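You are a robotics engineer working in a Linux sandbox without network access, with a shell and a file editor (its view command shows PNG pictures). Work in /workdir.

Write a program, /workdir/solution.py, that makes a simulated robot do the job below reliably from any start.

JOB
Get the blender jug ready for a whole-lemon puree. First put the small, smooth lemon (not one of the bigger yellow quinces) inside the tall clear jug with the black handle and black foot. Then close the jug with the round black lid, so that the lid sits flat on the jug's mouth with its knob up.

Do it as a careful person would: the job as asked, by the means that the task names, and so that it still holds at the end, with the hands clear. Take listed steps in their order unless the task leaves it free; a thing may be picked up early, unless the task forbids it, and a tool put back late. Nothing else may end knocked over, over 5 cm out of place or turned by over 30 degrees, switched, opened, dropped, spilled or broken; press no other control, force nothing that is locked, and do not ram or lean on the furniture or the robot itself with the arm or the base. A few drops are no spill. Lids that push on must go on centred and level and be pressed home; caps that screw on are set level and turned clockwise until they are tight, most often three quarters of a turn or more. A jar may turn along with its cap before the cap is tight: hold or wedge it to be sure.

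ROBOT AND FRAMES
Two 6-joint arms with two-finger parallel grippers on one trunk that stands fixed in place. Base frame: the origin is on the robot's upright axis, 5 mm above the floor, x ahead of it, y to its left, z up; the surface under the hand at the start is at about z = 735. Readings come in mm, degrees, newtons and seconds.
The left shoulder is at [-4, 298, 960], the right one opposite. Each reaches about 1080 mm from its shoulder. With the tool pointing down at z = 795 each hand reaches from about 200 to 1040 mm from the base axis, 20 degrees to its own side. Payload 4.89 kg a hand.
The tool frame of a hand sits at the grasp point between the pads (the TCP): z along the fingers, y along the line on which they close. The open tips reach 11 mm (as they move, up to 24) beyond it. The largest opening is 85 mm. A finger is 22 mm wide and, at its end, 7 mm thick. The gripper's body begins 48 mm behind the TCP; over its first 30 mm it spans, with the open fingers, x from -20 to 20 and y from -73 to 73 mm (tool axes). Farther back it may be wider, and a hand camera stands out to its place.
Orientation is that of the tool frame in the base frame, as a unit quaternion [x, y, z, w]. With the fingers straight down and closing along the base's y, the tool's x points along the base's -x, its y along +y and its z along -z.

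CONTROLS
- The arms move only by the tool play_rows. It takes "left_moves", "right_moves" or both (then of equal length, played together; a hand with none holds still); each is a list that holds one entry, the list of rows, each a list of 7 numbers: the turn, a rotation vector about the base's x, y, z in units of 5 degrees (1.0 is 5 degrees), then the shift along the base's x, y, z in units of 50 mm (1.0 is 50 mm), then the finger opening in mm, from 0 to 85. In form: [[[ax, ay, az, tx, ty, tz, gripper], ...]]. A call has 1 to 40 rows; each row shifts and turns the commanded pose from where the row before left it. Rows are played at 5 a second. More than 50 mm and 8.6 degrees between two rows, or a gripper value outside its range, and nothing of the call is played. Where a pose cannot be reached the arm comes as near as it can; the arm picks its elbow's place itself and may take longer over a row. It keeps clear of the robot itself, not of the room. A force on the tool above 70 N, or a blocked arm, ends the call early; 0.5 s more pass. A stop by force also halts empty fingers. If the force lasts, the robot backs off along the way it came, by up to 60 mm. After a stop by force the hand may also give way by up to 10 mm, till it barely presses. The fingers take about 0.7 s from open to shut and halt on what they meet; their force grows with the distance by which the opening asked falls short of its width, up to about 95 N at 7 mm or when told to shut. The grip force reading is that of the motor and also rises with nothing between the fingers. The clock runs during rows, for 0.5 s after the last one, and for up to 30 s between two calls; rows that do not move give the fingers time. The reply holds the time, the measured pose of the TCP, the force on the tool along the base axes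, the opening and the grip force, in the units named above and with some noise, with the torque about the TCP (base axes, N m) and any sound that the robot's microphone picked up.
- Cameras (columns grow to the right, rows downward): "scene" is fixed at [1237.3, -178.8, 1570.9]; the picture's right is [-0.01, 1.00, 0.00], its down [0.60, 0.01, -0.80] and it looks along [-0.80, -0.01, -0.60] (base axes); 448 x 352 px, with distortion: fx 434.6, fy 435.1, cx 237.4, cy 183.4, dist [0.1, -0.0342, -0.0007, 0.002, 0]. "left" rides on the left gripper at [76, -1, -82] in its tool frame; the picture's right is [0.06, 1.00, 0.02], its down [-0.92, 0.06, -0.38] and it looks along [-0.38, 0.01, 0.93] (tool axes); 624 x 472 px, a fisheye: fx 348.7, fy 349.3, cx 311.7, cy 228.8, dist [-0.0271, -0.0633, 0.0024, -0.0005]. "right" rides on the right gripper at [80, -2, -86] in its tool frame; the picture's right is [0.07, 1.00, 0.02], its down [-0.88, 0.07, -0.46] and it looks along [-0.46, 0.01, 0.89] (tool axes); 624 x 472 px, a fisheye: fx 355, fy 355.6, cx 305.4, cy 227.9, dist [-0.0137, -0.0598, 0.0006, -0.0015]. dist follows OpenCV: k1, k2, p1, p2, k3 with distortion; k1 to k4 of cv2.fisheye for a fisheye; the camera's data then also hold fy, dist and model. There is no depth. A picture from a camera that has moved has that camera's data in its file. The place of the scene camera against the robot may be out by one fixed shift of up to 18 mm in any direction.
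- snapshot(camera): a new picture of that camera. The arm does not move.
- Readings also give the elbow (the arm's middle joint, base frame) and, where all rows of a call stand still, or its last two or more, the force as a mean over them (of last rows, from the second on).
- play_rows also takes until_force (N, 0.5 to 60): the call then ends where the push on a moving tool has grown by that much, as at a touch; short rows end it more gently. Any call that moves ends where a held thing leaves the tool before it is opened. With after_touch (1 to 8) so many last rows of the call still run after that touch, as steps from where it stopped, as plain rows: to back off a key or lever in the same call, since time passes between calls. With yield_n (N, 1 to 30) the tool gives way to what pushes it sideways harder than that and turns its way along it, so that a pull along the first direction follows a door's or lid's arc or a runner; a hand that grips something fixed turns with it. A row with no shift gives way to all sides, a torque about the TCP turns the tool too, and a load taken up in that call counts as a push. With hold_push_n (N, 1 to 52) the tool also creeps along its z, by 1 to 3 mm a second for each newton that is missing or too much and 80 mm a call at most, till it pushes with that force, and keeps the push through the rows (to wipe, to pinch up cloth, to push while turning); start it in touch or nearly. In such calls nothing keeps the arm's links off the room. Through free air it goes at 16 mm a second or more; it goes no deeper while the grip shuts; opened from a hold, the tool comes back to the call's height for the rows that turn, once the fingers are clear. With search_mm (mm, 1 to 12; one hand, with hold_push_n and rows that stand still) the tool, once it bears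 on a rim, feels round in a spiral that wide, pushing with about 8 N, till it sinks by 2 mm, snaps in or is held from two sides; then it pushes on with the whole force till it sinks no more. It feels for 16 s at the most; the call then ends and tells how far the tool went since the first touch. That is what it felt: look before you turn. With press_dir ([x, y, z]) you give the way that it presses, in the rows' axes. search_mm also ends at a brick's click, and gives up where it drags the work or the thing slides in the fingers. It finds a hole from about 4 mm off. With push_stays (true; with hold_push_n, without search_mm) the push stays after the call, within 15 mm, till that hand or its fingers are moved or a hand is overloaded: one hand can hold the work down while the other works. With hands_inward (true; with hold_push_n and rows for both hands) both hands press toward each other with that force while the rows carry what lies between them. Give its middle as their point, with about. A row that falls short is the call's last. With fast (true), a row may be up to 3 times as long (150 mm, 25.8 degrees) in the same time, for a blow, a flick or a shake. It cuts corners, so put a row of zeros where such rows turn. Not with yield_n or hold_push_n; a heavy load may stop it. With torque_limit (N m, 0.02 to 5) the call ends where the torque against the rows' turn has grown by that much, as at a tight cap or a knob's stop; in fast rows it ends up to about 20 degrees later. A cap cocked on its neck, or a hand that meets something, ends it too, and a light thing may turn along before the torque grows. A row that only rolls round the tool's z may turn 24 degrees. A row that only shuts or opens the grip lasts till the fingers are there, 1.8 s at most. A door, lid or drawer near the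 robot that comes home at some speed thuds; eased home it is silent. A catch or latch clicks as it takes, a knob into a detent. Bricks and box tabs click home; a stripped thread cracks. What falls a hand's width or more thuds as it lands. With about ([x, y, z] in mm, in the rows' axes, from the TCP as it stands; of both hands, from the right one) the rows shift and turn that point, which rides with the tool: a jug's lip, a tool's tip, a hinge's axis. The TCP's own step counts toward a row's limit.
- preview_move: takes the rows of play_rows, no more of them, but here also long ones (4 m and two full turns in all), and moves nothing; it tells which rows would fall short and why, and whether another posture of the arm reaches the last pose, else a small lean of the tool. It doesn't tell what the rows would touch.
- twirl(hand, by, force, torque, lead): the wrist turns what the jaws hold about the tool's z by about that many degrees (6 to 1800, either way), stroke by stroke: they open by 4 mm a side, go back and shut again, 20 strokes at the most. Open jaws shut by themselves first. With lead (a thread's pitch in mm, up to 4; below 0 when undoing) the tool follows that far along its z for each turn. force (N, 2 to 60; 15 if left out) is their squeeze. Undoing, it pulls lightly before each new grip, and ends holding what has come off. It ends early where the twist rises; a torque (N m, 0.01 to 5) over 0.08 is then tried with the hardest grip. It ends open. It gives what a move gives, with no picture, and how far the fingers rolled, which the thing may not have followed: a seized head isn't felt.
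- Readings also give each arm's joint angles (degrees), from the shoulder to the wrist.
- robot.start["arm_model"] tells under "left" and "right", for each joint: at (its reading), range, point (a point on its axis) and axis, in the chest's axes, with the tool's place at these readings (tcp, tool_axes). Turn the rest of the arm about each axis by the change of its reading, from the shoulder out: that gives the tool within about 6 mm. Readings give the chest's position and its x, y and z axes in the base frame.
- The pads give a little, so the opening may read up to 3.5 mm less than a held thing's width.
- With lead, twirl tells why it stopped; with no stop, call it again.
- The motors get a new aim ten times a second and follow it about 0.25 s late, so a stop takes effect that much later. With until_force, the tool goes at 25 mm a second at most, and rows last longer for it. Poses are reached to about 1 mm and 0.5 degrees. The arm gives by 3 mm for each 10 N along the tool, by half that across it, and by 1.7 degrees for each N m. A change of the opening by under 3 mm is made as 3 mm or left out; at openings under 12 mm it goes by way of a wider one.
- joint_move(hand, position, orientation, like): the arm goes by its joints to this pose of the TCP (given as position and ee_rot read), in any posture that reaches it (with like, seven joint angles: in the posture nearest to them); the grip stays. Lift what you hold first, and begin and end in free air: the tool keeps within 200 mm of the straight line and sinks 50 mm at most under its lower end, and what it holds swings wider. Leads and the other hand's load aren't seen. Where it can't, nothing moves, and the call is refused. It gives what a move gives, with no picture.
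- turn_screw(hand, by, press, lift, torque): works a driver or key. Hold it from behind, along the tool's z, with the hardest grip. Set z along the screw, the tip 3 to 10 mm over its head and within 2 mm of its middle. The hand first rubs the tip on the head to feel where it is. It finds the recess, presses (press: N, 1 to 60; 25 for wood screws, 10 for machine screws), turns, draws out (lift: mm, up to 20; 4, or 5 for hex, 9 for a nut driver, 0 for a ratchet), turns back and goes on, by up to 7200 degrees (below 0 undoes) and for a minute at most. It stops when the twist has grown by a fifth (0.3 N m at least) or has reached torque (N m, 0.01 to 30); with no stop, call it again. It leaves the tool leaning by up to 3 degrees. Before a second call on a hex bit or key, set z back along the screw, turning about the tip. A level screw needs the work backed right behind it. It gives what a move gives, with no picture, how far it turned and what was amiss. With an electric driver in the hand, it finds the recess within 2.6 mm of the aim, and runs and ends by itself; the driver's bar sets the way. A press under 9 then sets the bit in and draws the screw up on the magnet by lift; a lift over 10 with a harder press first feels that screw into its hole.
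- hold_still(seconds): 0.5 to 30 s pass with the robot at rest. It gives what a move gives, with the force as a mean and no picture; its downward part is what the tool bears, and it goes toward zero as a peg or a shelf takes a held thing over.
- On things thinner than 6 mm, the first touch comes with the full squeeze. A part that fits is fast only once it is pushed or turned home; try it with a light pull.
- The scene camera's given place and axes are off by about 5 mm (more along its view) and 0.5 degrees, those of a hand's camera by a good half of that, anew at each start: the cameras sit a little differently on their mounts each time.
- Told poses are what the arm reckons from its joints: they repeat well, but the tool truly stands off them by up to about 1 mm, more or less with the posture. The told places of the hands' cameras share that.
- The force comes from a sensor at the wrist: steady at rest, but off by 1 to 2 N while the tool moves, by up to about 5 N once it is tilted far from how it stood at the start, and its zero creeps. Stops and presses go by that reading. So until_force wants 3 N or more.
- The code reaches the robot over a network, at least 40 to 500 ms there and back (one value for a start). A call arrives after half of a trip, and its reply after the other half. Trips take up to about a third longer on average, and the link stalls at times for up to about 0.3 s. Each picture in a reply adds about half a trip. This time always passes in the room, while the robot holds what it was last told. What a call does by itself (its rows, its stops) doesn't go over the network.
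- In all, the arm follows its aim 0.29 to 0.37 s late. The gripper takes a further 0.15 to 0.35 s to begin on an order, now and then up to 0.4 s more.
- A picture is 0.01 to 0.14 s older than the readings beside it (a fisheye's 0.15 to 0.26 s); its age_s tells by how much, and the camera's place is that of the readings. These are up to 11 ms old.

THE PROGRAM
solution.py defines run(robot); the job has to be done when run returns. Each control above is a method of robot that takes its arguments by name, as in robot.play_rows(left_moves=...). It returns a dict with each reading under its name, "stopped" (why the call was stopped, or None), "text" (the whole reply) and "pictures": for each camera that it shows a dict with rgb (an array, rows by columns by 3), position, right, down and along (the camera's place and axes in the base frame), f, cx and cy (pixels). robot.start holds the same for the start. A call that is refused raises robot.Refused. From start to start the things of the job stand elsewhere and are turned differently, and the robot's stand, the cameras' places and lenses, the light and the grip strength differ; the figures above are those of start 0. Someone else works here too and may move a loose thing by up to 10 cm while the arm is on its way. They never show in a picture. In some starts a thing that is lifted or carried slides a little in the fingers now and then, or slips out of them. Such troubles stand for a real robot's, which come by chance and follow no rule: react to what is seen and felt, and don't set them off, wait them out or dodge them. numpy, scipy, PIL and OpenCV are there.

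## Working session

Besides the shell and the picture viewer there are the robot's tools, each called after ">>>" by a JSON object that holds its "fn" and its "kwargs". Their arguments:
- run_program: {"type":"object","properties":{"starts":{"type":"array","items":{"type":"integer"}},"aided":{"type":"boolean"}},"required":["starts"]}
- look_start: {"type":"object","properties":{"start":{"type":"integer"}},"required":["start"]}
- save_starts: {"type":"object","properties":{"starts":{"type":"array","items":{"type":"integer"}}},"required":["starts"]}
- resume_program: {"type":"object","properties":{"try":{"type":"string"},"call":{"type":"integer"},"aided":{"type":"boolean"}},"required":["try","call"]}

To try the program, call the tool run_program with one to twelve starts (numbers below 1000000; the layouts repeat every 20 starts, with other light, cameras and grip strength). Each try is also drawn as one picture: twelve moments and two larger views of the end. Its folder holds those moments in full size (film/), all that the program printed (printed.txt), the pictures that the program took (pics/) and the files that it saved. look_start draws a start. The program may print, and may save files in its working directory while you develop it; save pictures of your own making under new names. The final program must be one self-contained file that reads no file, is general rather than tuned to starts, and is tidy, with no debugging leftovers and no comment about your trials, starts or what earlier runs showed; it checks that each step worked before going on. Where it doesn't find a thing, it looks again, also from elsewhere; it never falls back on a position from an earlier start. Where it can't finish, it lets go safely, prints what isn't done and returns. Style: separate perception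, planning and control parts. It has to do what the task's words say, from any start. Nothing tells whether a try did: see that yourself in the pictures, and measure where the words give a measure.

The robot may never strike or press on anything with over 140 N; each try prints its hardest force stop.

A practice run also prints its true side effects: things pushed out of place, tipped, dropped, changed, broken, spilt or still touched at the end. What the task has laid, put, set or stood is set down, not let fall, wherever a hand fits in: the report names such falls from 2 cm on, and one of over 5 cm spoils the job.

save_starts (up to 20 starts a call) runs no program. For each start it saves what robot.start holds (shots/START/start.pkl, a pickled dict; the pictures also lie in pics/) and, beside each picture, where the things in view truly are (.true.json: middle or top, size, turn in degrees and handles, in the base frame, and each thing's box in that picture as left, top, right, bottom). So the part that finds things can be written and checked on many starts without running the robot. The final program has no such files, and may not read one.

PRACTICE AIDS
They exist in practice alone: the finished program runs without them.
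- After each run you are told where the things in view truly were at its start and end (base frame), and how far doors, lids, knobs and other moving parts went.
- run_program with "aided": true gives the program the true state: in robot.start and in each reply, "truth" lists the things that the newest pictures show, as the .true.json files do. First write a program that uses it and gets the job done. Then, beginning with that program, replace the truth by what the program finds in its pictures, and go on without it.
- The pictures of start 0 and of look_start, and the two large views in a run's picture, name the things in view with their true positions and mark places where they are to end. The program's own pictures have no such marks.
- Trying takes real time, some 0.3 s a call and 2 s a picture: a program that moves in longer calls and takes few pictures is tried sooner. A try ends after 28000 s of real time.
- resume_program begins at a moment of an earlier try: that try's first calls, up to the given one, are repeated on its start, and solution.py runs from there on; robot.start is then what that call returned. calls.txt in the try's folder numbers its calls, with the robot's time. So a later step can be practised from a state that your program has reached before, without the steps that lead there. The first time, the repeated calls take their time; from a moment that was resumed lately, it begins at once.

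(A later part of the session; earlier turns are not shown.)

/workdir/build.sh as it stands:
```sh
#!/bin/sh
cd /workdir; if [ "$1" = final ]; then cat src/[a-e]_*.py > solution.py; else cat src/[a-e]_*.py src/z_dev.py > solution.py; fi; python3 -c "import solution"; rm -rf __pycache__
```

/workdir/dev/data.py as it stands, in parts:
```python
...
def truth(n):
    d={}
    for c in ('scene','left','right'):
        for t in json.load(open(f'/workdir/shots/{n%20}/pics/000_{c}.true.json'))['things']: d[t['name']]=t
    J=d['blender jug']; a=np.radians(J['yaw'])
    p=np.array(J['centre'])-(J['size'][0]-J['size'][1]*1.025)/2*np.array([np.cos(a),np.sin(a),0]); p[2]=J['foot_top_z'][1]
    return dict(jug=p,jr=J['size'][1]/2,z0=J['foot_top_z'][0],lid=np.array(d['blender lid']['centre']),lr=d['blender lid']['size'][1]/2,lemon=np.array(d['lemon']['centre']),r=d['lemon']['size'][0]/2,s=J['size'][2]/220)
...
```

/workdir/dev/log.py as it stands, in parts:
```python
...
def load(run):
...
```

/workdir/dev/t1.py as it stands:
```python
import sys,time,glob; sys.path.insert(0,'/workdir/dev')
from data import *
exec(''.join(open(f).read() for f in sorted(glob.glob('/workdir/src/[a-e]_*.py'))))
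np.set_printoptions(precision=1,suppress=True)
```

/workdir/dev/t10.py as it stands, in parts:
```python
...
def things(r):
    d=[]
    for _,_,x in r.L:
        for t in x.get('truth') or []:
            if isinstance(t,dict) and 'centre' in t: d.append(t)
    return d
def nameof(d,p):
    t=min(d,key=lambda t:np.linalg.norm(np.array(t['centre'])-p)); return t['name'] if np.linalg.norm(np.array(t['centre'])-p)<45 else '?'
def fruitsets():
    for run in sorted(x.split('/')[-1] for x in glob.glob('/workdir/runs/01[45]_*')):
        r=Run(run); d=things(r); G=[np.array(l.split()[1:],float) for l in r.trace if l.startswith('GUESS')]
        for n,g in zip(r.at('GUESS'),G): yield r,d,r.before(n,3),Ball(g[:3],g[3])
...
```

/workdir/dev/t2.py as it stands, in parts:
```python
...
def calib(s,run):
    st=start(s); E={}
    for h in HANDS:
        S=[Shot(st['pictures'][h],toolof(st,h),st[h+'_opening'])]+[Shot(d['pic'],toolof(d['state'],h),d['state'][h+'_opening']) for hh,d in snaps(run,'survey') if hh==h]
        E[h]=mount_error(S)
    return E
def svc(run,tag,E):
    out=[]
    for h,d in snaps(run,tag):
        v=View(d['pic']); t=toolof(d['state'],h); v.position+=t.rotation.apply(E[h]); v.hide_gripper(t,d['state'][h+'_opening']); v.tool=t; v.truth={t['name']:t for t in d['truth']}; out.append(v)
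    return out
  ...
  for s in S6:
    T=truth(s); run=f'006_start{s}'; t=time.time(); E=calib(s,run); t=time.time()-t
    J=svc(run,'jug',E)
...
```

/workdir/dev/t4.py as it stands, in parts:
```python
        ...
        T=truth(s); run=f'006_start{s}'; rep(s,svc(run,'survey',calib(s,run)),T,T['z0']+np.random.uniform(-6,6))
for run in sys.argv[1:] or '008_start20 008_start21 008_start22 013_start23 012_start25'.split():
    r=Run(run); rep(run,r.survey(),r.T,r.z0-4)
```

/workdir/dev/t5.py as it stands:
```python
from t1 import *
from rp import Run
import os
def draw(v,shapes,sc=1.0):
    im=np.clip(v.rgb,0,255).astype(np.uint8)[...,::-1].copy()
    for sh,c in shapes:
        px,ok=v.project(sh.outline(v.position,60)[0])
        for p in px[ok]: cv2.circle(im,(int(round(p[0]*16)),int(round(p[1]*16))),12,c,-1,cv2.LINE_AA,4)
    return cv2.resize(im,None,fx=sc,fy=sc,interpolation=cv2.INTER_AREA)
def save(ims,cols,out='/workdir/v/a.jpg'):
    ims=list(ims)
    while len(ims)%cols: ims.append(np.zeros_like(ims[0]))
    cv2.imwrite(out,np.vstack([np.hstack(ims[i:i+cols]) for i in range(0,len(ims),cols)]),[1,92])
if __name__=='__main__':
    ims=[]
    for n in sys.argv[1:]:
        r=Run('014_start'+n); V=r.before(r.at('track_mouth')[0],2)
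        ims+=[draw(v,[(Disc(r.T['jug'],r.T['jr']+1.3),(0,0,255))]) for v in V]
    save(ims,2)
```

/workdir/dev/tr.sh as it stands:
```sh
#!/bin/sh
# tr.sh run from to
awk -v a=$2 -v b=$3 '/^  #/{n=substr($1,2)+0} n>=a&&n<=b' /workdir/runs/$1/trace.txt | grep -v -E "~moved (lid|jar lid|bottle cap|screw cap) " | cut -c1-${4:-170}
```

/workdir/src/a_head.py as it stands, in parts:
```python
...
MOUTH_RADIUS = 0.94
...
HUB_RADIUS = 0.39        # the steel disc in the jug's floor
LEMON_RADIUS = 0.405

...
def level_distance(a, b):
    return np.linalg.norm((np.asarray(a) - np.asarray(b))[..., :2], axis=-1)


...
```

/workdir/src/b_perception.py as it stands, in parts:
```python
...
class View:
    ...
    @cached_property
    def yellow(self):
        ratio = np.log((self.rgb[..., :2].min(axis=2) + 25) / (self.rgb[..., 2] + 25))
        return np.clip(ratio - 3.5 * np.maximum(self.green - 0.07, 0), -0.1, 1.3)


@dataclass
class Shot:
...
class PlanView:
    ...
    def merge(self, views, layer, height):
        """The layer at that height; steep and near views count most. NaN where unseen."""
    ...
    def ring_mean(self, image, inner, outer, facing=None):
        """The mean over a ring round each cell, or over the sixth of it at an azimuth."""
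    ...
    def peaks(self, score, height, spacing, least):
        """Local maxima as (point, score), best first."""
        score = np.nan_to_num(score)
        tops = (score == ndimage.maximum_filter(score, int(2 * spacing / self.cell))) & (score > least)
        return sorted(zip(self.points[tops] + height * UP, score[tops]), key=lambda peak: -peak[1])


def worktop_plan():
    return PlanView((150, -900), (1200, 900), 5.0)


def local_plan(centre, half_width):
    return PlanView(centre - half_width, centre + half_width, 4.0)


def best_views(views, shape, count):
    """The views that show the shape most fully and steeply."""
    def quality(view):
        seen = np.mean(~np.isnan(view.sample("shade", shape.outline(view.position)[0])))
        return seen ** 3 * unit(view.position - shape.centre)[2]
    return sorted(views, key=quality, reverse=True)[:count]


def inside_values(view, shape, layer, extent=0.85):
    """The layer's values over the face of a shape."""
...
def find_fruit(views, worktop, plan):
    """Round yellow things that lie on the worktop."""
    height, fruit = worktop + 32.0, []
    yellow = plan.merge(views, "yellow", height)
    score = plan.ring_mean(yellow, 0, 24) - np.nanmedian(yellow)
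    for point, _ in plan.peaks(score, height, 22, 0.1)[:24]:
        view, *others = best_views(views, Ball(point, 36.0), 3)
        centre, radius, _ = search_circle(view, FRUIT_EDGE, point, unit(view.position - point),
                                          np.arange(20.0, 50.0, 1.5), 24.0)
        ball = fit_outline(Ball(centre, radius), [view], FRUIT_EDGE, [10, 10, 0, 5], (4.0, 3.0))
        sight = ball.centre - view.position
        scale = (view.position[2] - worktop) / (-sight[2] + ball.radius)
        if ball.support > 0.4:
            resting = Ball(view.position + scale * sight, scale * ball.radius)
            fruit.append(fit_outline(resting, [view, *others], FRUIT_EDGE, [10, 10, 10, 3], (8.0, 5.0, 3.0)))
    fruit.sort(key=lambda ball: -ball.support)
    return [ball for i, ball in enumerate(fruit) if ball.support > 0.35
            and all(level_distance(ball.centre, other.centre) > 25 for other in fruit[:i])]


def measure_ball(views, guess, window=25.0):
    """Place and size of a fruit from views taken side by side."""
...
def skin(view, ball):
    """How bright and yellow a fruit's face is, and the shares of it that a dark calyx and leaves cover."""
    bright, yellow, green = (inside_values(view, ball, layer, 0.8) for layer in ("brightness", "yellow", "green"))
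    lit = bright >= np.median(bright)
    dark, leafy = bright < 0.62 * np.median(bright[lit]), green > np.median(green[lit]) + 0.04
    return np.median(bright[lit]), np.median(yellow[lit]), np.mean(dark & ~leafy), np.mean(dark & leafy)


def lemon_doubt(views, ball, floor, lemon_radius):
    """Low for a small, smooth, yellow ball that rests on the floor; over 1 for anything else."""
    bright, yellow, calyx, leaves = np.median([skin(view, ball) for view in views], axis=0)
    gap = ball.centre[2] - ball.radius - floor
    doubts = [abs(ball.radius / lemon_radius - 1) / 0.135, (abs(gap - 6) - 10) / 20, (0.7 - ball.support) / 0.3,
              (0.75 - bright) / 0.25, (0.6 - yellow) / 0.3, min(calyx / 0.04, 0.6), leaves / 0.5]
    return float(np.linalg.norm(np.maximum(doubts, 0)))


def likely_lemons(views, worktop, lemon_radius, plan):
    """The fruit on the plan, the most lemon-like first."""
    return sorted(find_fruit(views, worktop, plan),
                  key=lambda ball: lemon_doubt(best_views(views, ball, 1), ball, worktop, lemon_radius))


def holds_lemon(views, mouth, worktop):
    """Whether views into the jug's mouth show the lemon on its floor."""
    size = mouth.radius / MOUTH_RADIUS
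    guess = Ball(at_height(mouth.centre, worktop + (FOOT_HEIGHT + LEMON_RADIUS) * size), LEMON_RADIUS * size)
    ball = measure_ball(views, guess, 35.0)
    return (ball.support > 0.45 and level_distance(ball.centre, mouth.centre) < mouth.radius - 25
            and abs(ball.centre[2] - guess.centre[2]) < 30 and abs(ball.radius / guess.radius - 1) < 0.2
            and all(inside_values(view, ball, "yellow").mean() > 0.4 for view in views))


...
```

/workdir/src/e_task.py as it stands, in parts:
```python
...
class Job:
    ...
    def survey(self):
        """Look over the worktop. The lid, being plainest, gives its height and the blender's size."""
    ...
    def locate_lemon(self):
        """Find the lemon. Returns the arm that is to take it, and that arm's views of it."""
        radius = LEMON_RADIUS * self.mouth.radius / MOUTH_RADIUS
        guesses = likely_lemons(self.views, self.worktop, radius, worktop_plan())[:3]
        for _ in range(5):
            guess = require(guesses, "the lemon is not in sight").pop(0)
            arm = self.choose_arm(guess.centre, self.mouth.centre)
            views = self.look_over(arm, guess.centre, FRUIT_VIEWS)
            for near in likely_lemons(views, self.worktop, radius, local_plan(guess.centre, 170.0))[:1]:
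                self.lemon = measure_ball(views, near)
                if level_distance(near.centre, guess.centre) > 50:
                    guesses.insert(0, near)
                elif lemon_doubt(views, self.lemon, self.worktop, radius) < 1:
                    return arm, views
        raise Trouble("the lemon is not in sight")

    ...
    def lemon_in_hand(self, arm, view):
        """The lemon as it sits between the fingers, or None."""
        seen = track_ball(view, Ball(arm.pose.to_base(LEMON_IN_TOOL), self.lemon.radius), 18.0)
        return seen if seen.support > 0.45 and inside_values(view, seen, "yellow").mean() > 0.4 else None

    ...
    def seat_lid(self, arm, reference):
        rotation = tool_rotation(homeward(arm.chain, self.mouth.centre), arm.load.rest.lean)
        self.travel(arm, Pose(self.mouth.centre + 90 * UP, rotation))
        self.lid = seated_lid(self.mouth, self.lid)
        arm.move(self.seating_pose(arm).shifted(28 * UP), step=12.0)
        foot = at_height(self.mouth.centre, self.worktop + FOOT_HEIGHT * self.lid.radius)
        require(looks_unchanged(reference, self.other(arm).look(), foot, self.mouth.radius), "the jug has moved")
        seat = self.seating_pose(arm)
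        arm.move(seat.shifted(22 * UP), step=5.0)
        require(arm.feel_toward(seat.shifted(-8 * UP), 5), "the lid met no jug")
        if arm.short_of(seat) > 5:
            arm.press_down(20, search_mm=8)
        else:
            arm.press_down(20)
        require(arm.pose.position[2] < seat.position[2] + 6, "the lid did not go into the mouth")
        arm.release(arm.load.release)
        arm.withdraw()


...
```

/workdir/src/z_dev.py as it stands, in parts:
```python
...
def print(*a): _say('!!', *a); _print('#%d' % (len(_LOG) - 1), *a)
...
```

View /workdir/v/a.jpg

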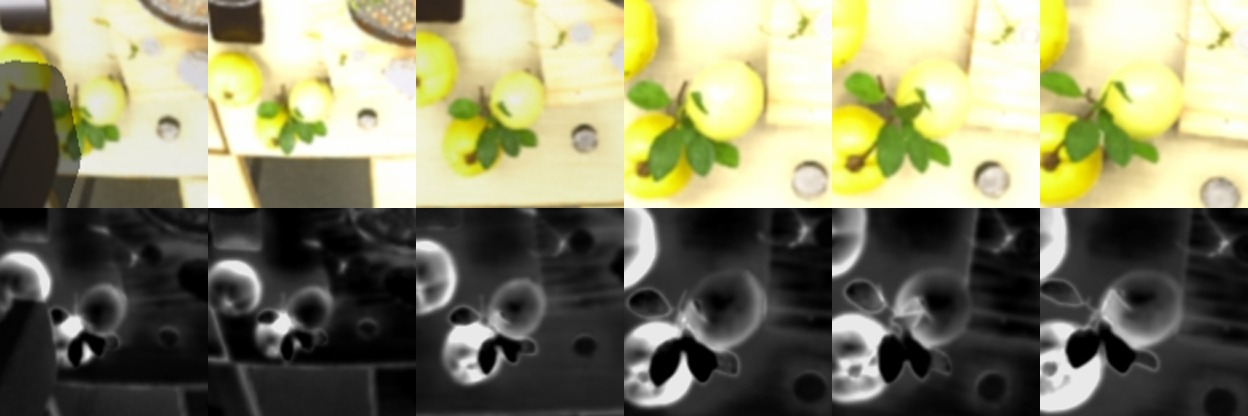

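```bash
cd /workdir && python3 - <<'E'
p='/workdir/src/b_perception.py'; s=open(p).read()
s=s.replace('''    def yellow(self):
        ratio = np.log((self.rgb[..., :2].min(axis=2) + 25) / (self.rgb[..., 2] + 25))
        return np.clip(ratio - 3.5 * np.maximum(self.green - 0.07, 0), -0.1, 1.3)
''','''    def yellow(self):
        """About 0 on the worktop, whatever the colour of the light."""
        ratio = np.log((self.rgb[..., :2].min(axis=2) + 25) / (self.rgb[..., 2] + 25))
        yellow = np.clip(ratio - 3.5 * np.maximum(self.green - 0.07, 0), -0.1, 1.3)
        return yellow - np.median(yellow[self.brightness > 0.75])
''')
s=s.replace('''    yellow = plan.merge(views, "yellow", height)
    score = plan.ring_mean(yellow, 0, 24) - np.nanmedian(yellow)
    for point, _ in plan.peaks(score, height, 22, 0.1)[:24]:
''','''    yellow = np.tanh(np.maximum(plan.merge(views, "yellow", height), 0) / 0.2)
    score = plan.ring_mean(yellow, 0, 26) - 0.7 * plan.ring_mean(yellow, 38, 50)
    for point, _ in plan.peaks(score, height, 22, 0.15)[:24]:
''')
s=s.replace('''    doubts = [abs(ball.radius / lemon_radius - 1) / 0.135, (abs(gap - 6) - 10) / 20, (0.7 - ball.support) / 0.3,
              (0.75 - bright) / 0.25, (0.6 - yellow) / 0.3, min(calyx / 0.04, 0.6), leaves / 0.5]''','''    doubts = [abs(ball.radius / lemon_radius - 1) / 0.1, (abs(gap - 4) - 12) / 20, (0.6 - ball.support) / 0.2,
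              (0.75 - bright) / 0.25, (0.1 - yellow) / 0.1, min(calyx / 0.08, 0.5), leaves / 0.4]''')
open(p,'w').write(s)
E
cat > dev/t11.py <<'E'
from t10 import *
from t2 import calib,svc
def rep(name,S,T,z0,d):
    R=LEMON_RADIUS*(T['jr']+1.3)/MOUTH_RADIUS; F=likely_lemons(S,z0,R,worktop_plan())
    def dd(b): return lemon_doubt(best_views(S,b,1),b,z0,R)
    print(name,' | '.join('%s %d,%d d%.2f'%('***' if level_distance(b.centre,T['lemon'])<20 else nameof(d,b.centre)[:6] if d else '',*b.centre[:2],dd(b)) for b in F[:4]))
for s in S6:
    T=truth(s); run=f'006_start{s}'; rep(s,svc(run,'survey',calib(s,run)),T,T['z0']+np.random.uniform(-6,6),None)
for run in '008_start20 008_start21 008_start22 013_start23 012_start25'.split()+sorted(x.split('/')[-1] for x in glob.glob('/workdir/runs/01[45]_*')):
    r=Run(run); rep(run[-2:],r.survey(),r.T,r.z0-4,things(r))
for r,d,V,g in fruitsets():
    R=LEMON_RADIUS*(r.T['jr']+1.3)/MOUTH_RADIUS; z0=r.z0-4
    F=likely_lemons(V,z0,R,local_plan(g.centre,170.))
    if F:
        m=measure_ball(V,F[0]); print('%d %s>%s %.2f y%.2f;'%(r.n,nameof(d,g.centre)[:5],nameof(d,m.centre)[:5],lemon_doubt(V,m,z0,R),skin(V[0],m)[1]),end=' ')
E
python3 dev/t11.py
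```

```text
1 *** 983,-328 d0.95 |  664,-364 d1.89 |  978,-547 d2.24 |  1030,-398 d2.72
2  915,802 d1.10 | *** 719,-492 d1.35 |  1034,732 d1.45 |  775,-551 d1.61
3 *** 676,-338 d0.28 |  836,803 d1.70 |  726,-391 d1.76 |  786,720 d2.53
4 *** 789,-371 d0.70 |  847,-428 d1.76 |  860,851 d2.17 |  487,-346 d2.85
8 *** 795,-256 d0.93 |  821,905 d0.98 |  848,-304 d1.47 |  760,-356 d3.09
11 *** 687,-436 d0.58 |  508,-375 d0.88 |  853,888 d0.95 |  897,730 d1.26
13 *** 797,-268 d1.17 |  850,-313 d1.47 |  723,-538 d2.22 |  537,-190 d3.50
15 *** 758,-461 d0.84 |  805,30 d1.24 |  804,-520 d1.51 |  942,781 d1.75
18  819,-550 d1.22 | *** 760,-478 d1.26 |  950,788 d1.44 |  463,-443 d2.56
19 *** 718,-275 d1.07 |  686,866 d1.32 |  772,-320 d1.44 |  919,-638 d1.51
20 *** 659,-487 d0.55 | ? 927,798 d1.68 | leafy  715,-555 d1.82 | jam ja 568,352 d1.89
21 *** 983,-331 d1.31 | ? 826,-721 d2.24 | ? 820,-868 d2.43 | leafy  1030,-402 d2.78
22 ? 861,711 d0.65 | *** 728,-496 d1.05 | ? 920,808 d1.79 | ? 782,-558 d2.02
23 *** 679,-343 d0.35 | ? 512,-301 d1.49 | leafy  727,-393 d1.85 | quince 845,810 d2.28
25 *** 780,-449 d0.45 | ? 865,738 d1.64 | ? 929,847 d1.81 | marigo 479,-422 d2.84
26 *** 686,-427 d1.33 | quince 900,824 d1.67 | leafy  739,-487 d1.97 | ? 390,-874 d2.00
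27 ? 304,-834 d0.47 | *** 680,-396 d1.02 | leafy  730,-455 d1.91 | quince 826,773 d1.91
28 *** 793,-258 d1.14 | leafy  845,-306 d1.70 | quince 821,899 d1.72 | quince 782,814 d2.61
29 *** 754,-431 d1.16 | quince 857,831 d1.25 | ? 596,-907 d1.30 | ? 571,-390 d1.48
30 *** 747,-437 d0.56 | ? 578,-389 d1.24 | quince 908,718 d1.72 | leafy  793,-488 d1.80
31 ? 518,-392 d0.82 | *** 686,-442 d0.92 | ? 844,867 d0.97 | quince 896,726 d1.20
32 ? 853,891 d0.35 | ? 913,-708 d0.85 | *** 700,-417 d1.00 | quince 894,734 d1.32
33 *** 797,-271 d0.59 | quince 798,876 d1.19 | leafy  851,-316 d1.64 | thyme  598,-236 d2.62
34 *** 700,-344 d0.49 | ? 744,808 d0.64 | ? 754,-392 d1.45 | ? 704,722 d1.63
35 *** 762,-459 d0.96 | ? 619,-927 d1.56 | quince 948,789 d1.57 | leafy  811,-519 d1.94
36 *** 776,-415 d0.52 | ? 540,-724 d1.44 | quince 908,833 d1.46 | leafy  834,-475 d1.68
37 ? 1098,722 d0.76 | ? 1072,683 d0.90 | *** 741,-406 d0.96 | ? 845,925 d1.15
26 lemon>lemon 0.25 y0.45; 26 quinc>quinc 1.42 y0.86; 26 leafy>lemon 0.26 y0.57; 26 quinc>quinc 1.46 y0.86; 27 lemon>lemon 0.22 y0.48; 27 quinc>lid 2.07 y0.23; 27 leafy>lemon 0.54 y0.53; 27 quinc>quinc 1.83 y0.83; 28 lemon>lemon 0.10 y0.13; 28 quinc>lid 2.28 y0.29; 28 leafy>lemon 0.13 y0.15; 28 quinc>quinc 1.68 y0.59; 29 lemon>lemon 0.47 y0.77; 29 quinc>quinc 1.38 y0.71; 29 leafy>lemon 0.55 y0.71; 29 quinc>quinc 1.41 y0.66; 30 lemon>lemon 0.24 y0.55; 30 quinc>quinc 1.56 y0.99; 30 leafy>lemon 0.37 y0.56; 30 ?>lemon 0.17 y0.58; 31 lemon>lemon 0.28 y0.57; 31 quinc>lid 2.05 y0.40; 31 leafy>lemon 0.52 y0.58; 31 quinc>quinc 1.38 y0.63; 32 lemon>lemon 0.22 y0.50; 32 quinc>quinc 1.24 y0.71; 32 leafy>lemon 0.51 y0.52; 32 quinc>quinc 1.24 y0.69; 33 quinc>quinc 1.54 y0.42; 33 lemon>lemon 0.11 y0.42; 33 leafy>lemon 0.52 y0.29; 33 quinc>? 3.98 y0.15; 35 lemon>lemon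 0.19 y0.44; 35 quinc>quinc 1.60 y1.03; 35 ?>quinc 1.66 y1.03; 35 leafy>lemon 0.36 y0.45; 36 lemon>lemon 0.25 y0.57; 36 quinc>quinc 1.55 y1.11; 36 quinc>quinc 1.60 y1.11; 36 quinc>lemon 0.45 y0.60; 37 lemon>lemon 0.33 y0.38; 37 ?>? 2.14 y0.07; 37 quinc>quinc 1.44 y0.78; 37 ?>quinc 1.44 y0.88; 
```

```bash
cd /workdir && python3 - <<'E'
p='/workdir/src/b_perception.py'; s=open(p).read()
s=s.replace('''    doubts = [abs(ball.radius / lemon_radius - 1) / 0.1, (abs(gap''','''    spread = max(np.linalg.norm(ball.centre - views[0].position) / 4000, 0.1)
    doubts = [abs(ball.radius / lemon_radius - 1) / spread, (abs(gap''')
s=s.replace('inside_values(view, ball, "yellow").mean() > 0.4','inside_values(view, ball, "yellow").mean() > 0.05')
open(p,'w').write(s)
p='/workdir/src/e_task.py'; s=open(p).read()
s=s.replace('inside_values(view, seen, "yellow").mean() > 0.4','inside_values(view, seen, "yellow").mean() > 0.05')
s=s.replace('''worktop_plan())[:3]
        for _ in range(5):''','''worktop_plan())[:6]
        for _ in range(8):''').replace('self.worktop, radius) < 1:','self.worktop, radius) < 0.85:')
s=s.replace('seat.position[2] + 6,','seat.position[2] + 7,')
open(p,'w').write(s)
p='/workdir/src/a_head.py'; s=open(p).read()
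s=s.replace('LEMON_RADIUS = 0.405','LEMON_RADIUS = 0.40'); open(p,'w').write(s)
E
cat > dev/sum.sh <<'E'
#!/bin/sh
# sum.sh prefix : key lines of each run
for r in /workdir/runs/$1*; do echo "== $(basename $r)"; awk '/^  #/{n=$1} /^!!|Traceback|Error|~moved (blender|lemon |leafy)/{print n, $0}' $r/trace.txt | cut -c1-120 | head -${2:-14}; done
E
chmod +x dev/sum.sh; ./build.sh; grep -n "> 0.05\|spread" solution.py | head
```

```text
612:    spread = max(np.linalg.norm(ball.centre - views[0].position) / 4000, 0.1)
613:    doubts = [abs(ball.radius / lemon_radius - 1) / spread, (abs(gap - 4) - 12) / 20, (0.6 - ball.support) / 0.2,
631:            and all(inside_values(view, ball, "yellow").mean() > 0.05 for view in views))
1159:        return seen if seen.support > 0.45 and inside_values(view, seen, "yellow").mean() > 0.05 else None
```

>>> {"fn": "run_program", "kwargs": {"starts": [23,24,25,28,34,38,39], "aided": true}}

```text
start 23: the program ran to its end; ended at 234 s after 113 calls; force stops 0; side effects: none; picture: runs/015_start23/film.png
truly, at the start (base frame, mm): lemon middle [681.0, -338.0, 741.0], turned -93.0 degrees; blender jug middle [479.0, 75.0, 809.0], turned -93.0 degrees; blender lid middle [491.0, 273.0, 732.0], turned -165.0 degrees; mallow flower middle [453.0, -217.0, 766.0], turned -92.0 degrees; pink rose middle [401.0, -198.0, 781.0], turned -93.0 degrees; evening primrose flower middle [426.0, -231.0, 777.0], turned -91.0 degrees; red rose middle [383.0, -231.0, 783.0], turned -93.0 degrees; oval grater middle [545.0, -194.0, 734.0], turned -105.0 degrees; mint sprig middle [459.0, -225.0, 751.0], turned -93.0 degrees; thyme sprig middle [475.0, -256.0, 746.0], turned -92.0 degrees; crumpled tissue middle [644.0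, -214.0, 742.0]; lemon balm sprig middle [453.0, -259.0, 755.0], turned -92.0 degrees; short yarrow sprig middle [395.0, -220.0, 747.0], turned -93.0 degrees; clover sprig middle [397.0, -236.0, 741.0], turned -93.0 degrees; chopping board middle [586.0, -161.0, 719.0], turned -86.0 degrees; rosemary sprig middle [442.0, -283.0, 748.0], turned -92.0 degrees
truly, at the end (base frame, mm): lemon middle [503.0, 101.0, 767.0], turned -167.0 degrees; blender jug middle [479.0, 75.0, 809.0], turned -93.0 degrees; blender lid middle [480.0, 98.0, 912.0], turned 169.0 degrees; wooden spoon middle [408.0, -662.0, 869.0], turned 26.0 degrees; open primrose flower middle [389.0, -361.0, 794.0], turned -93.0 degrees; wide cooking pot middle [435.0, -639.0, 819.0], turned -93.0 degrees; mixing beaker middle [385.0, -357.0, 793.0], turned -155.0 degrees; peppermint sprig middle [379.0, -353.0, 783.0], turned -93.0 degrees; mortar middle [465.0, 514.0, 760.0], turned -83.0 degrees; jar lid middle [420.0, 633.0, 759.0], turned -113.0 degrees; screw cap middle [648.0, 516.0, 828.0], turned -70.0 degrees; spray button middle [599.0, -608.0, 804.0], slid to -0.0 (shut 0.0, open 5.0); salve jar middle [420.0, 633.0, 737.0], turned -113.0 degrees; red rose middle [383.0, -231.0, 783.0], turned -93.0 degrees; white yarrow sprig middle [398.0, -289.0, 756.0], turned -90.0 degrees; marigold sprig middle [421.0, -287.0, 753.0], turned -91.0 degrees
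truly, parts that move: spray button slides from 0 (shut) to 5 (open) mm: -0 at the start, -0 to -0 on the way, -0 at the end; lid safety pin slides from 0 (shut) to 5 (open) mm: -0 at the start, -0 to -0 on the way, -0 at the end; dial turns from 0 (shut) to 355 (open) degrees: 0 at the start, 0 to 0 on the way, 0 at the end
#58 Trouble: the lid has moved.
#113 Done: the lemon is in the jug and the lid sits flat on its mouth.
cpu 26

start 24: the program ran to its end; ended at 222 s after 114 calls; force stops 0; side effects: none; picture: runs/015_start24/film.png
truly, at the start (base frame, mm): lemon middle [790.0, -366.0, 856.0], turned -90.0 degrees; blender jug middle [513.0, 110.0, 934.0], turned -2.0 degrees; blender lid middle [459.0, 385.0, 845.0], turned 179.0 degrees; pink rose middle [463.0, -221.0, 901.0], turned -90.0 degrees; red rose middle [444.0, -259.0, 904.0], turned -90.0 degrees; evening primrose flower middle [494.0, -256.0, 897.0], turned -89.0 degrees; short yarrow sprig middle [457.0, -246.0, 862.0], turned -90.0 degrees; clover sprig middle [461.0, -264.0, 856.0], turned -90.0 degrees; mint sprig middle [532.0, -249.0, 866.0], turned -91.0 degrees; pink yarrow sprig middle [445.0, -307.0, 864.0], turned -90.0 degrees; bottle cap middle [450.0, -146.0, 834.0], turned -90.0 degrees; thyme sprig middle [551.0, -284.0, 861.0], turned -88.0 degrees; lemon balm sprig middle [526.0, -288.0, 872.0], turned -89.0 degrees; white yarrow sprig middle [465.0, -324.0, 873.0], turned -88.0 degrees; patterned bowl middle [493.0, -283.0, 853.0], turned -90.0 degrees; rosemary sprig middle [515.0, -316.0, 864.0], turned -89.0 degrees
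truly, at the end (base frame, mm): lemon middle [462.0, 120.0, 884.0], turned 24.0 degrees; blender jug middle [513.0, 110.0, 934.0], turned -2.0 degrees; blender lid middle [486.0, 111.0, 1051.0], turned 144.0 degrees; open primrose flower middle [458.0, -407.0, 917.0], turned -90.0 degrees; mixing beaker middle [454.0, -403.0, 916.0], turned -152.0 degrees; peppermint sprig middle [446.0, -399.0, 903.0], turned -90.0 degrees; wooden spoon middle [496.0, -749.0, 1001.0], turned 28.0 degrees; mortar middle [452.0, 606.0, 874.0], turned -100.0 degrees; red rose middle [444.0, -259.0, 904.0], turned -90.0 degrees; white yarrow sprig middle [465.0, -324.0, 873.0], turned -88.0 degrees; wide cooking pot middle [526.0, -722.0, 945.0], turned -90.0 degrees; marigold sprig middle [491.0, -321.0, 870.0], turned -88.0 degrees; pink yarrow sprig middle [445.0, -307.0, 864.0], turned -90.0 degrees; evening primrose flower middle [494.0, -256.0, 897.0], turned -89.0 degrees; rosebud sprig middle [511.0, -320.0, 872.0], turned -88.0 degrees; pink rose middle [463.0, -221.0, 901.0], turned -90.0 degrees
truly, parts that move: body lotion pump bottle pump slides from 0 (shut) to 14 (open) mm: -0 at the start, -0 to -0 on the way, -0 at the end; spray button slides from 0 (shut) to 5 (open) mm: -0 at the start, -0 to -0 on the way, -0 at the end; lid safety pin slides from 0 (shut) to 5 (open) mm: -0 at the start, -0 to -0 on the way, -0 at the end
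#58 Trouble: the lid has moved.
#114 Done: the lemon is in the jug and the lid sits flat on its mouth.
cpu 28

start 25: the program ran to its end; ended at 233 s after 121 calls; force stops 0; side effects: lemon broken; picture: runs/015_start25/film.png
truly, at the start (base frame, mm): lemon middle [781.0, -448.0, 767.0], turned -91.0 degrees; blender jug middle [541.0, 14.0, 844.0], turned -91.0 degrees; blender lid middle [467.0, 221.0, 756.0], turned 57.0 degrees; pink rose middle [460.0, -298.0, 810.0], turned -91.0 degrees; evening primrose flower middle [490.0, -333.0, 807.0], turned -89.0 degrees; red rose middle [440.0, -335.0, 812.0], turned -91.0 degrees; short yarrow sprig middle [454.0, -323.0, 773.0], turned -91.0 degrees; mint sprig middle [528.0, -327.0, 776.0], turned -93.0 degrees; clover sprig middle [457.0, -341.0, 766.0], turned -91.0 degrees; thyme sprig middle [546.0, -362.0, 771.0], turned -90.0 degrees; pink yarrow sprig middle [440.0, -383.0, 774.0], turned -91.0 degrees; lemon balm sprig middle [521.0, -366.0, 782.0], turned -90.0 degrees; white yarrow sprig middle [459.0, -400.0, 783.0], turned -89.0 degrees; rosemary sprig middle [509.0, -393.0, 774.0], turned -90.0 degrees; open primrose flower middle [451.0, -482.0, 827.0], turned -91.0 degrees; rosebud sprig middle [505.0, -397.0, 782.0], turned -88.0 degrees
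truly, at the end (base frame, mm): lemon middle [524.0, 62.0, 793.0], turned -3.0 degrees; blender jug middle [541.0, 14.0, 844.0], turned -91.0 degrees; blender lid middle [542.0, 39.0, 960.0], turned 38.0 degrees; open primrose flower middle [451.0, -482.0, 827.0], turned -91.0 degrees; peppermint sprig middle [439.0, -474.0, 813.0], turned -91.0 degrees; mixing beaker middle [447.0, -478.0, 826.0], turned -154.0 degrees; red rose middle [440.0, -335.0, 812.0], turned -91.0 degrees; mortar middle [459.0, 524.0, 780.0], turned -59.0 degrees; evening primrose flower middle [490.0, -333.0, 807.0], turned -89.0 degrees; white yarrow sprig middle [459.0, -400.0, 783.0], turned -89.0 degrees; pink rose middle [460.0, -298.0, 810.0], turned -91.0 degrees; pink yarrow sprig middle [440.0, -383.0, 774.0], turned -91.0 degrees; marigold sprig middle [485.0, -398.0, 780.0], turned -90.0 degrees; rosebud sprig middle [505.0, -397.0, 782.0], turned -88.0 degrees; rosemary sprig middle [509.0, -393.0, 774.0], turned -90.0 degrees; lemon balm sprig middle [521.0, -366.0, 782.0], turned -90.0 degrees
truly, parts that move: spray button slides from 0 (shut) to 5 (open) mm: -0 at the start, -0 to -0 on the way, -0 at the end; lid safety pin slides from 0 (shut) to 5 (open) mm: -0 at the start, -0 to -0 on the way, -0 at the end
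#64 Trouble: the fingers missed the knob.
#121 Done: the lemon is in the jug and the lid sits flat on its mouth.
cpu 28

start 28: the program ran to its end; ended at 186 s after 96 calls; force stops 0; side effects: none; picture: runs/015_start28/film.png
truly, at the start (base frame, mm): lemon middle [795.0, -258.0, 739.0], turned -86.0 degrees; blender jug middle [566.0, 184.0, 808.0], turned -16.0 degrees; blender lid middle [516.0, 370.0, 730.0], turned 138.0 degrees; pink rose middle [498.0, -150.0, 779.0], turned -86.0 degrees; red rose middle [484.0, -184.0, 781.0], turned -86.0 degrees; evening primrose flower middle [527.0, -179.0, 776.0], turned -85.0 degrees; short yarrow sprig middle [494.0, -172.0, 745.0], turned -86.0 degrees; mint sprig middle [560.0, -170.0, 749.0], turned -87.0 degrees; pink yarrow sprig middle [487.0, -226.0, 746.0], turned -86.0 degrees; open primrose flower middle [505.0, -314.0, 793.0], turned -86.0 degrees
truly, at the end (base frame, mm): lemon middle [527.0, 175.0, 767.0], turned 12.0 degrees; blender jug middle [566.0, 184.0, 808.0], turned -16.0 degrees; blender lid middle [544.0, 190.0, 911.0], turned 122.0 degrees; wooden spoon middle [558.0, -613.0, 866.0], turned 32.0 degrees; mortar middle [454.0, 554.0, 754.0], turned -99.0 degrees; open primrose flower middle [505.0, -314.0, 793.0], turned -86.0 degrees; wide cooking pot middle [583.0, -587.0, 818.0], turned -86.0 degrees; mixing beaker middle [501.0, -310.0, 792.0], turned -148.0 degrees; peppermint sprig middle [493.0, -308.0, 781.0], turned -86.0 degrees; jar lid middle [407.0, 698.0, 756.0], turned -103.0 degrees; left heat knob middle [481.0, -670.0, 739.0], turned to 0.0 degrees (shut 0.0, open 130.0); salve jar middle [407.0, 698.0, 735.0], turned -103.0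 degrees; lid middle [493.0, 770.0, 783.0], turned -32.0 degrees; red rose middle [484.0, -184.0, 781.0], turned -86.0 degrees; pestle middle [611.0, 590.0, 728.0], turned -125.0 degrees
truly, parts that move: left heat knob turns from 0 (shut) to 130 (open) degrees: 0 at the start, 0 to 0 on the way, 0 at the end; dial turns from 0 (shut) to 355 (open) degrees: 0 at the start, 0 to 0 on the way, 0 at the end; spray button slides from 0 (shut) to 5 (open) mm: -0 at the start, -0 to -0 on the way, -0 at the end; lid safety pin slides from 0 (shut) to 5 (open) mm: -0 at the start, -0 to -0 on the way, -0 at the end
#96 Done: the lemon is in the jug and the lid sits flat on its mouth.
cpu 20

start 34: the program ran to its end; ended at 201 s after 101 calls; force stops 0; side effects: none; picture: runs/015_start34/film.png
truly, at the start (base frame, mm): lemon middle [702.0, -344.0, 774.0], turned -87.0 degrees; blender jug middle [352.0, 52.0, 842.0], turned 93.0 degrees; blender lid middle [353.0, 278.0, 764.0], turned -122.0 degrees; screw cap middle [617.0, 466.0, 884.0], turned -48.0 degrees; measuring jug middle [642.0, 311.0, 823.0], turned 153.0 degrees; evening primrose flower middle [438.0, -262.0, 809.0], turned -85.0 degrees; pink rose middle [409.0, -232.0, 814.0], turned -87.0 degrees; red rose middle [394.0, -267.0, 816.0], turned -87.0 degrees; mallow flower middle [463.0, -246.0, 799.0], turned -87.0 degrees; open primrose flower middle [413.0, -396.0, 827.0], turned -87.0 degrees; mixing beaker middle [409.0, -392.0, 826.0], turned -149.0 degrees; lemon balm sprig middle [467.0, -288.0, 787.0], turned -86.0 degrees; peppermint sprig middle [402.0, -389.0, 815.0], turned -87.0 degrees; thyme sprig middle [489.0, -283.0, 779.0], turned -87.0 degrees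; mint sprig middle [470.0, -254.0, 782.0], turned -88.0 degrees; short yarrow sprig middle [405.0, -255.0, 779.0], turned -87.0 degrees
truly, at the end (base frame, mm): lemon middle [346.0, 49.0, 798.0], turned 4.0 degrees; blender jug middle [352.0, 51.0, 842.0], turned 93.0 degrees; blender lid middle [354.0, 27.0, 944.0], turned -148.0 degrees; open primrose flower middle [413.0, -396.0, 827.0], turned -87.0 degrees; wooden spoon middle [463.0, -694.0, 905.0], turned 31.0 degrees; mixing beaker middle [409.0, -392.0, 826.0], turned -149.0 degrees; peppermint sprig middle [402.0, -389.0, 815.0], turned -87.0 degrees; mortar middle [399.0, 511.0, 789.0], turned -58.0 degrees; wide cooking pot middle [488.0, -668.0, 854.0], turned -87.0 degrees; red rose middle [394.0, -267.0, 816.0], turned -87.0 degrees; lavender oil bottle middle [479.0, 605.0, 786.0], turned -130.0 degrees; pestle middle [515.0, 479.0, 765.0], turned -117.0 degrees; white yarrow sprig middle [415.0, -323.0, 788.0], turned -85.0 degrees; marigold sprig middle [438.0, -319.0, 786.0], turned -86.0 degrees; evening primrose flower middle [438.0, -262.0, 809.0], turned -85.0 degrees; rosebud sprig middle [456.0, -317.0, 788.0], turned -85.0 degrees
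truly, parts that move: lid safety pin slides from 0 (shut) to 5 (open) mm: -0 at the start, -0 to -0 on the way, -0 at the end; spray button slides from 0 (shut) to 5 (open) mm: -0 at the start, -0 to -0 on the way, -0 at the end; dial turns from 0 (shut) to 355 (open) degrees: 0 at the start, 0 to 0 on the way, 0 at the end
#66 Trouble: the jug has moved.
#101 Done: the lemon is in the jug and the lid sits flat on its mouth.
cpu 22

start 38: the program ran to its end; ended at 233 s after 103 calls; force stops 0; side effects: lemon broken; picture: runs/015_start38/film.png
truly, at the start (base frame, mm): lemon middle [759.0, -480.0, 772.0], turned -94.0 degrees; blender jug middle [515.0, 55.0, 848.0], turned -176.0 degrees; blender lid middle [595.0, 248.0, 761.0], turned 85.0 degrees; pink rose middle [446.0, -317.0, 814.0], turned -94.0 degrees; evening primrose flower middle [474.0, -353.0, 812.0], turned -92.0 degrees; red rose middle [425.0, -353.0, 817.0], turned -94.0 degrees; mint sprig middle [512.0, -349.0, 781.0], turned -95.0 degrees
truly, at the end (base frame, mm): lemon middle [565.0, 44.0, 797.0], turned 107.0 degrees; blender jug middle [516.0, 54.0, 848.0], turned -176.0 degrees; blender lid middle [543.0, 55.0, 964.0], turned 68.0 degrees; open primrose flower middle [429.0, -500.0, 832.0], turned -94.0 degrees; peppermint sprig middle [418.0, -491.0, 818.0], turned -94.0 degrees; mixing beaker middle [425.0, -495.0, 830.0], turned -156.0 degrees; red rose middle [425.0, -353.0, 817.0], turned -94.0 degrees; evening primrose flower middle [474.0, -353.0, 812.0], turned -92.0 degrees; pink rose middle [446.0, -317.0, 814.0], turned -94.0 degrees; white yarrow sprig middle [441.0, -418.0, 788.0], turned -91.0 degrees; mortar middle [503.0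, 509.0, 785.0], turned -70.0 degrees; pink yarrow sprig middle [422.0, -400.0, 779.0], turned -94.0 degrees; marigold sprig middle [467.0, -417.0, 785.0], turned -92.0 degrees; rosebud sprig middle [487.0, -417.0, 787.0], turned -92.0 degrees; rosemary sprig middle [491.0, -414.0, 779.0], turned -92.0 degrees; mallow flower middle [505.0, -339.0, 800.0], turned -94.0 degrees
truly, parts that move: lid safety pin slides from 0 (shut) to 5 (open) mm: -0 at the start, -0 to -0 on the way, -0 at the end; spray button slides from 0 (shut) to 5 (open) mm: -0 at the start, -0 to -0 on the way, -0 at the end; dial turns from 0 (shut) to 355 (open) degrees: 0 at the start, 0 to 0 on the way, 0 at the end
#68 Trouble: the jug has moved.
#103 Done: the lemon is in the jug and the lid sits flat on its mouth.
cpu 23

start 39: the program ran to its end; ended at 503 s after 194 calls; force stops 0; side effects: none; picture: runs/015_start39/film.png
truly, at the start (base frame, mm): lemon middle [718.0, -276.0, 697.0], turned -83.0 degrees; blender jug middle [452.0, 96.0, 765.0], turned -83.0 degrees; blender lid middle [351.0, 292.0, 688.0], turned 102.0 degrees; evening primrose flower middle [450.0, -212.0, 733.0], turned -82.0 degrees; pink rose middle [423.0, -193.0, 736.0], turned -86.0 degrees; red rose middle [408.0, -220.0, 738.0], turned -83.0 degrees; mint sprig middle [483.0, -202.0, 706.0], turned -84.0 degrees; thyme sprig middle [503.0, -230.0, 702.0], turned -83.0 degrees; lemon balm sprig middle [482.0, -236.0, 711.0], turned -82.0 degrees; oval grater middle [561.0, -158.0, 689.0], turned -95.0 degrees; short yarrow sprig middle [418.0, -207.0, 703.0], turned -83.0 degrees; crumpled tissue middle [662.0, -161.0, 697.0]; rosemary sprig middle [474.0, -262.0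, 704.0], turned -82.0 degrees; rosebud sprig middle [471.0, -266.0, 712.0], turned -81.0 degrees; pink yarrow sprig middle [413.0, -261.0, 704.0], turned -83.0 degrees; white yarrow sprig middle [433.0, -274.0, 712.0], turned -82.0 degrees
truly, at the end (base frame, mm): lemon middle [724.0, -268.0, 696.0], turned -79.0 degrees; blender jug middle [452.0, 96.0, 765.0], turned -83.0 degrees; blender lid middle [351.0, 292.0, 688.0], turned 102.0 degrees; wooden spoon middle [503.0, -638.0, 818.0], turned 35.0 degrees; open primrose flower middle [435.0, -346.0, 750.0], turned -83.0 degrees; mixing beaker middle [431.0, -343.0, 749.0], turned -145.0 degrees; peppermint sprig middle [424.0, -341.0, 738.0], turned -83.0 degrees; wide cooking pot middle [526.0, -611.0, 772.0], turned -83.0 degrees; mortar middle [353.0, 579.0, 711.0], turned -101.0 degrees; lid middle [464.0, 636.0, 737.0], turned -143.0 degrees; screw cap middle [637.0, 542.0, 780.0], turned -106.0 degrees; pestle middle [500.0, 533.0, 689.0], turned -133.0 degrees; lavender oil bottle middle [464.0, 636.0, 706.0], turned -143.0 degrees; jar lid middle [269.0, 662.0, 712.0], turned -74.0 degrees; red rose middle [408.0, -220.0, 738.0], turned -83.0 degrees; white yarrow sprig middle [433.0, -274.0, 712.0], turned -81.0 degrees
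truly, parts that move: spray button slides from 0 (shut) to 5 (open) mm: -0 at the start, -0 to -0 on the way, -0 at the end; lid safety pin slides from 0 (shut) to 5 (open) mm: -0 at the start, -0 to -0 on the way, -0 at the end
#36 Trouble: the jug is no longer under the hand.
#54 Trouble: the jug is no longer under the hand.
#68 Trouble: the jug is no longer under the hand.
#86 Trouble: the jug is no longer under the hand.
#100 Trouble: the jug is no longer under the hand.
#120 Trouble: the jug is no longer under the hand.
#138 Trouble: the jug is no longer under the hand.
#156 Trouble: the jug is no longer under the hand.
#170 Trouble: the jug is no longer under the hand.
#188 Trouble: the jug is no longer under the hand.
#194 Not done: the lemon is not in the jug, and the jug is not closed.
cpu 55
```

```bash
cd /workdir; python3 - <<'E'
import sys; sys.path.insert(0,'/workdir/dev')
import log as lg, numpy as np, glob
for run in ['008_start20','008_start21','008_start22','013_start21']+[x.split('/')[-1] for x in sorted(glob.glob('/workdir/runs/015_*'))]:
    L=lg.load(run); out=[]; last=None
    for i,(n,kw,d) in enumerate(L):
        if n=='play_rows' and 'right_moves' in kw:
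            o=kw['right_moves'][0][0][6]
            if 20<o<84 and o!=last: out.append('#%d o%.0f>%.1f F%.0f%s'%(i,o,d['right_opening'],d['right_finger_force'],' '+str(d.get('heard')) if d.get('heard') else ''))
            last=o
    print(run,out[:7],'max',max(d['right_finger_force'] for n,kw,d in L[:50] if n=='play_rows'))
E
dev/tr.sh 015_start25 20 46 150; ls runs/015_start25
```

```text
008_start20 ['#21 o77>77.1 F0', '#26 o56>58.8 F15', '#27 o53>56.8 F31', '#36 o77>77.6 F0', '#67 o77>77.1 F0', '#72 o56>58.8 F13', '#73 o53>57.3 F33'] max 31.3
008_start21 ['#21 o77>77.2 F0', '#26 o56>58.5 F14', '#27 o53>58.1 F25', '#34 o77>77.2 F0'] max 24.8
008_start22 ['#21 o76>76.4 F0', '#26 o55>58.1 F26', '#36 o68>68.8 F0 thud'] max 25.8
013_start21 ['#21 o76>76.5 F0', '#26 o55>58.8 F16', '#27 o52>58.1 F27', '#38 o76>76.2 F0'] max 40.4
015_start23 ['#21 o68>67.8 F0', '#26 o47>51.2 F15', '#27 o44>49.6 F22', '#28 o41>49.6 F22', '#38 o59>59.5 F0 thud'] max 22.2
015_start24 ['#21 o78>78.3 F0', '#26 o57>59.7 F10', '#27 o54>58.3 F21', '#28 o51>58.1 F31', '#38 o68>67.5 F0 thud'] max 31.7
015_start25 ['#21 o76>76.3 F0', '#26 o55>58.1 F13', '#27 o52>54.8 F18', '#28 o49>52.4 F22', '#29 o46>48.8 F20', '#39 o58>58.7 F0 thud'] max 22.0
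015_start28 ['#33 o70>70.5 F0', '#38 o49>51.9 F7', '#39 o46>51.3 F14', '#40 o43>50.1 F17', '#41 o40>48.0 F23', '#51 o58>57.6 F0 thud'] max 23.4
015_start34 ['#21 o68>68.4 F0', '#26 o47>50.9 F21', '#27 o44>47.9 F27', '#37 o57>57.4 F0 thud'] max 26.9
015_start38 ['#21 o75>75.1 F0', '#26 o54>58.0 F12', '#27 o51>55.6 F14', '#28 o48>52.4 F17', '#29 o45>50.4 F20', '#39 o60>60.1 F0 thud'] max 19.6
015_start39 ['#21 o68>68.5 F0', '#26 o47>50.6 F13', '#27 o44>49.3 F17', '#28 o41>46.7 F23', '#192 o68>68.5 F0'] max 22.7
  #20 snap right
likely_lemons [<[ 778.2 -447.3  765.7] r31.5 s0.78 err mon [-2.8  0.7 -1.3]>, <[ 835.3 -506.6  767.5] r36.5 s0.84 err mon [ 54.3 -58.6   0.5]>, <[ 737
measure_ball <[ 778.2 -447.4  765.8] r31.5 s0.78 err mon [-2.8  0.6 -1.2]>
lemon_doubt 0.16
plan_lemon_grasp <[ 774.3 -444.6  775.6] cam 144 from 144 lean 32>
  #21 r [ 881.2 -452.3 1091.3] F [0.0, 0.2, -0.5] o 76 76.3 0.0   
  #22 r [ 731.2 -413.4  860.3] F [1.0, -0.2, -0.2] o 76 76.3 0.0   
  #23 snap right
track_ball <[ 779.4 -447.3  767.1] r31.5 s0.82 err mon [-1.6  0.7  0.1]>
  #24 r [ 774.8 -445.2  776.4] F [0.6, 0.2, -0.4] o 76 76.3 0.0 {'until_force': 6}  
  #25 snap right
track_ball <[ 779.  -446.9  767.6] r31.5 s0.87 err mon [-2.   1.1  0.6]>
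  #26 r [ 774.8 -445.7  776.8] F [0.3, -0.7, 1.0] o 55 58.1 12.8   
  #27 r [ 774.7 -445.5  777.4] F [-0.4, 0.5, 1.2] o 52 54.8 18.5   
  #28 r [ 774.6 -445.4  777.8] F [-0.2, 0.6, 2.8] o 49 52.4 22.0   
  #29 r [ 775.2 -445.2  778.1] F [-0.3, 1.2, 3.8] o 46 48.8 19.5   
  #30 snap right
  #31 r [ 762.2 -436.   801.4] F [1.4, 0.0, -2.3] o 46 48.8 19.9   
  #32 snap right
leaves_came_along False
  #33 r [ 731.4 -412.9  860.3] F [0.6, 0.2, -2.0] o 46 48.8 19.5   
  #34 r [ 541.    38.7 1072.2] F [0.3, 0.0, -1.1] o 46 48.4 17.6   
  #35 snap right
track_ball <[ 539.8   37.9 1062.1] r31.5 s0.86 err mon [-3.2 -2.1  5.1]>
track_mouth <[541.   40.6 951.8] r73.8 s0.91 t0.0 err jug [-0.5  0.4 -0.2]>
is_mouth True
  #36 r [ 541.2   40.8 1011.6] F [-0.1, 0.0, -0.9] o 46 48.4 17.5   
  #37 snap right
track_ball <[ 539.9   40.2 1001.5] r31.5 s0.86 err mon [-3.1 -1.8  4.5]>
track_mouth <[541.6  41.  951.8] r73.8 s0.90 t0.0 err jug [ 0.1  0.9 -0.2]>
is_mouth True
entry_depth 35.04
  #38 r [541.6  41.2 916.7] F [0.1, 0.1, -1.4] o 46 48.4 17.7 {'until_force': 4}  
     ~moved lemon [ -21.   19. -109.] 66
  #39 r [541.5  41.2 916.7] F [-0.1, 0.8, -0.2] o 58 58.7 0.0   thud
  #40 snap right
track_ball <[550.5  37.8 911. ] r31.5 s0.21 err mon [ 27.5 -24.2 118. ]>
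  #41 r [ 540.9   40.9 1012.4] F [-0.4, -0.2, -0.7] o 58 58.7 0.1   
find_jug_feet [[[540.   40.  763.4], 0.23], [[ 795.  -665.   763.4], 0.09], [[ 650.  -560.   763.4], 0.08]]
  #42 r [ 593.4   41.3 1090.6] F [-0.5, -0.4, -0.4] o 58 58.7 0.1   
  #43 snap right
  #44 r [ 544.8   92.9 1091.8] F [0.4, -0.5, 0.0] o 58 58.7 0.0   
  #45 snap right
track_mouth <[540.6  40.9 951.8] r73.8 s0.97 t0.0 err jug [-0.8  0.7 -0.2]>
measure_disc <[540.6  40.9 951.6] r74.0 s0.94 t0.0 err jug [-0.9  0.7 -0.4]>
is_mouth True
holds_lemon True
  #46 r [ 379.6 -479.6 1120.4] F [0.2, 0.0, -0.1] o 58 58.7 0.1   
calls.txt
film
film.png
log.pkl
pics
printed.txt
solution.py
trace.txt
```

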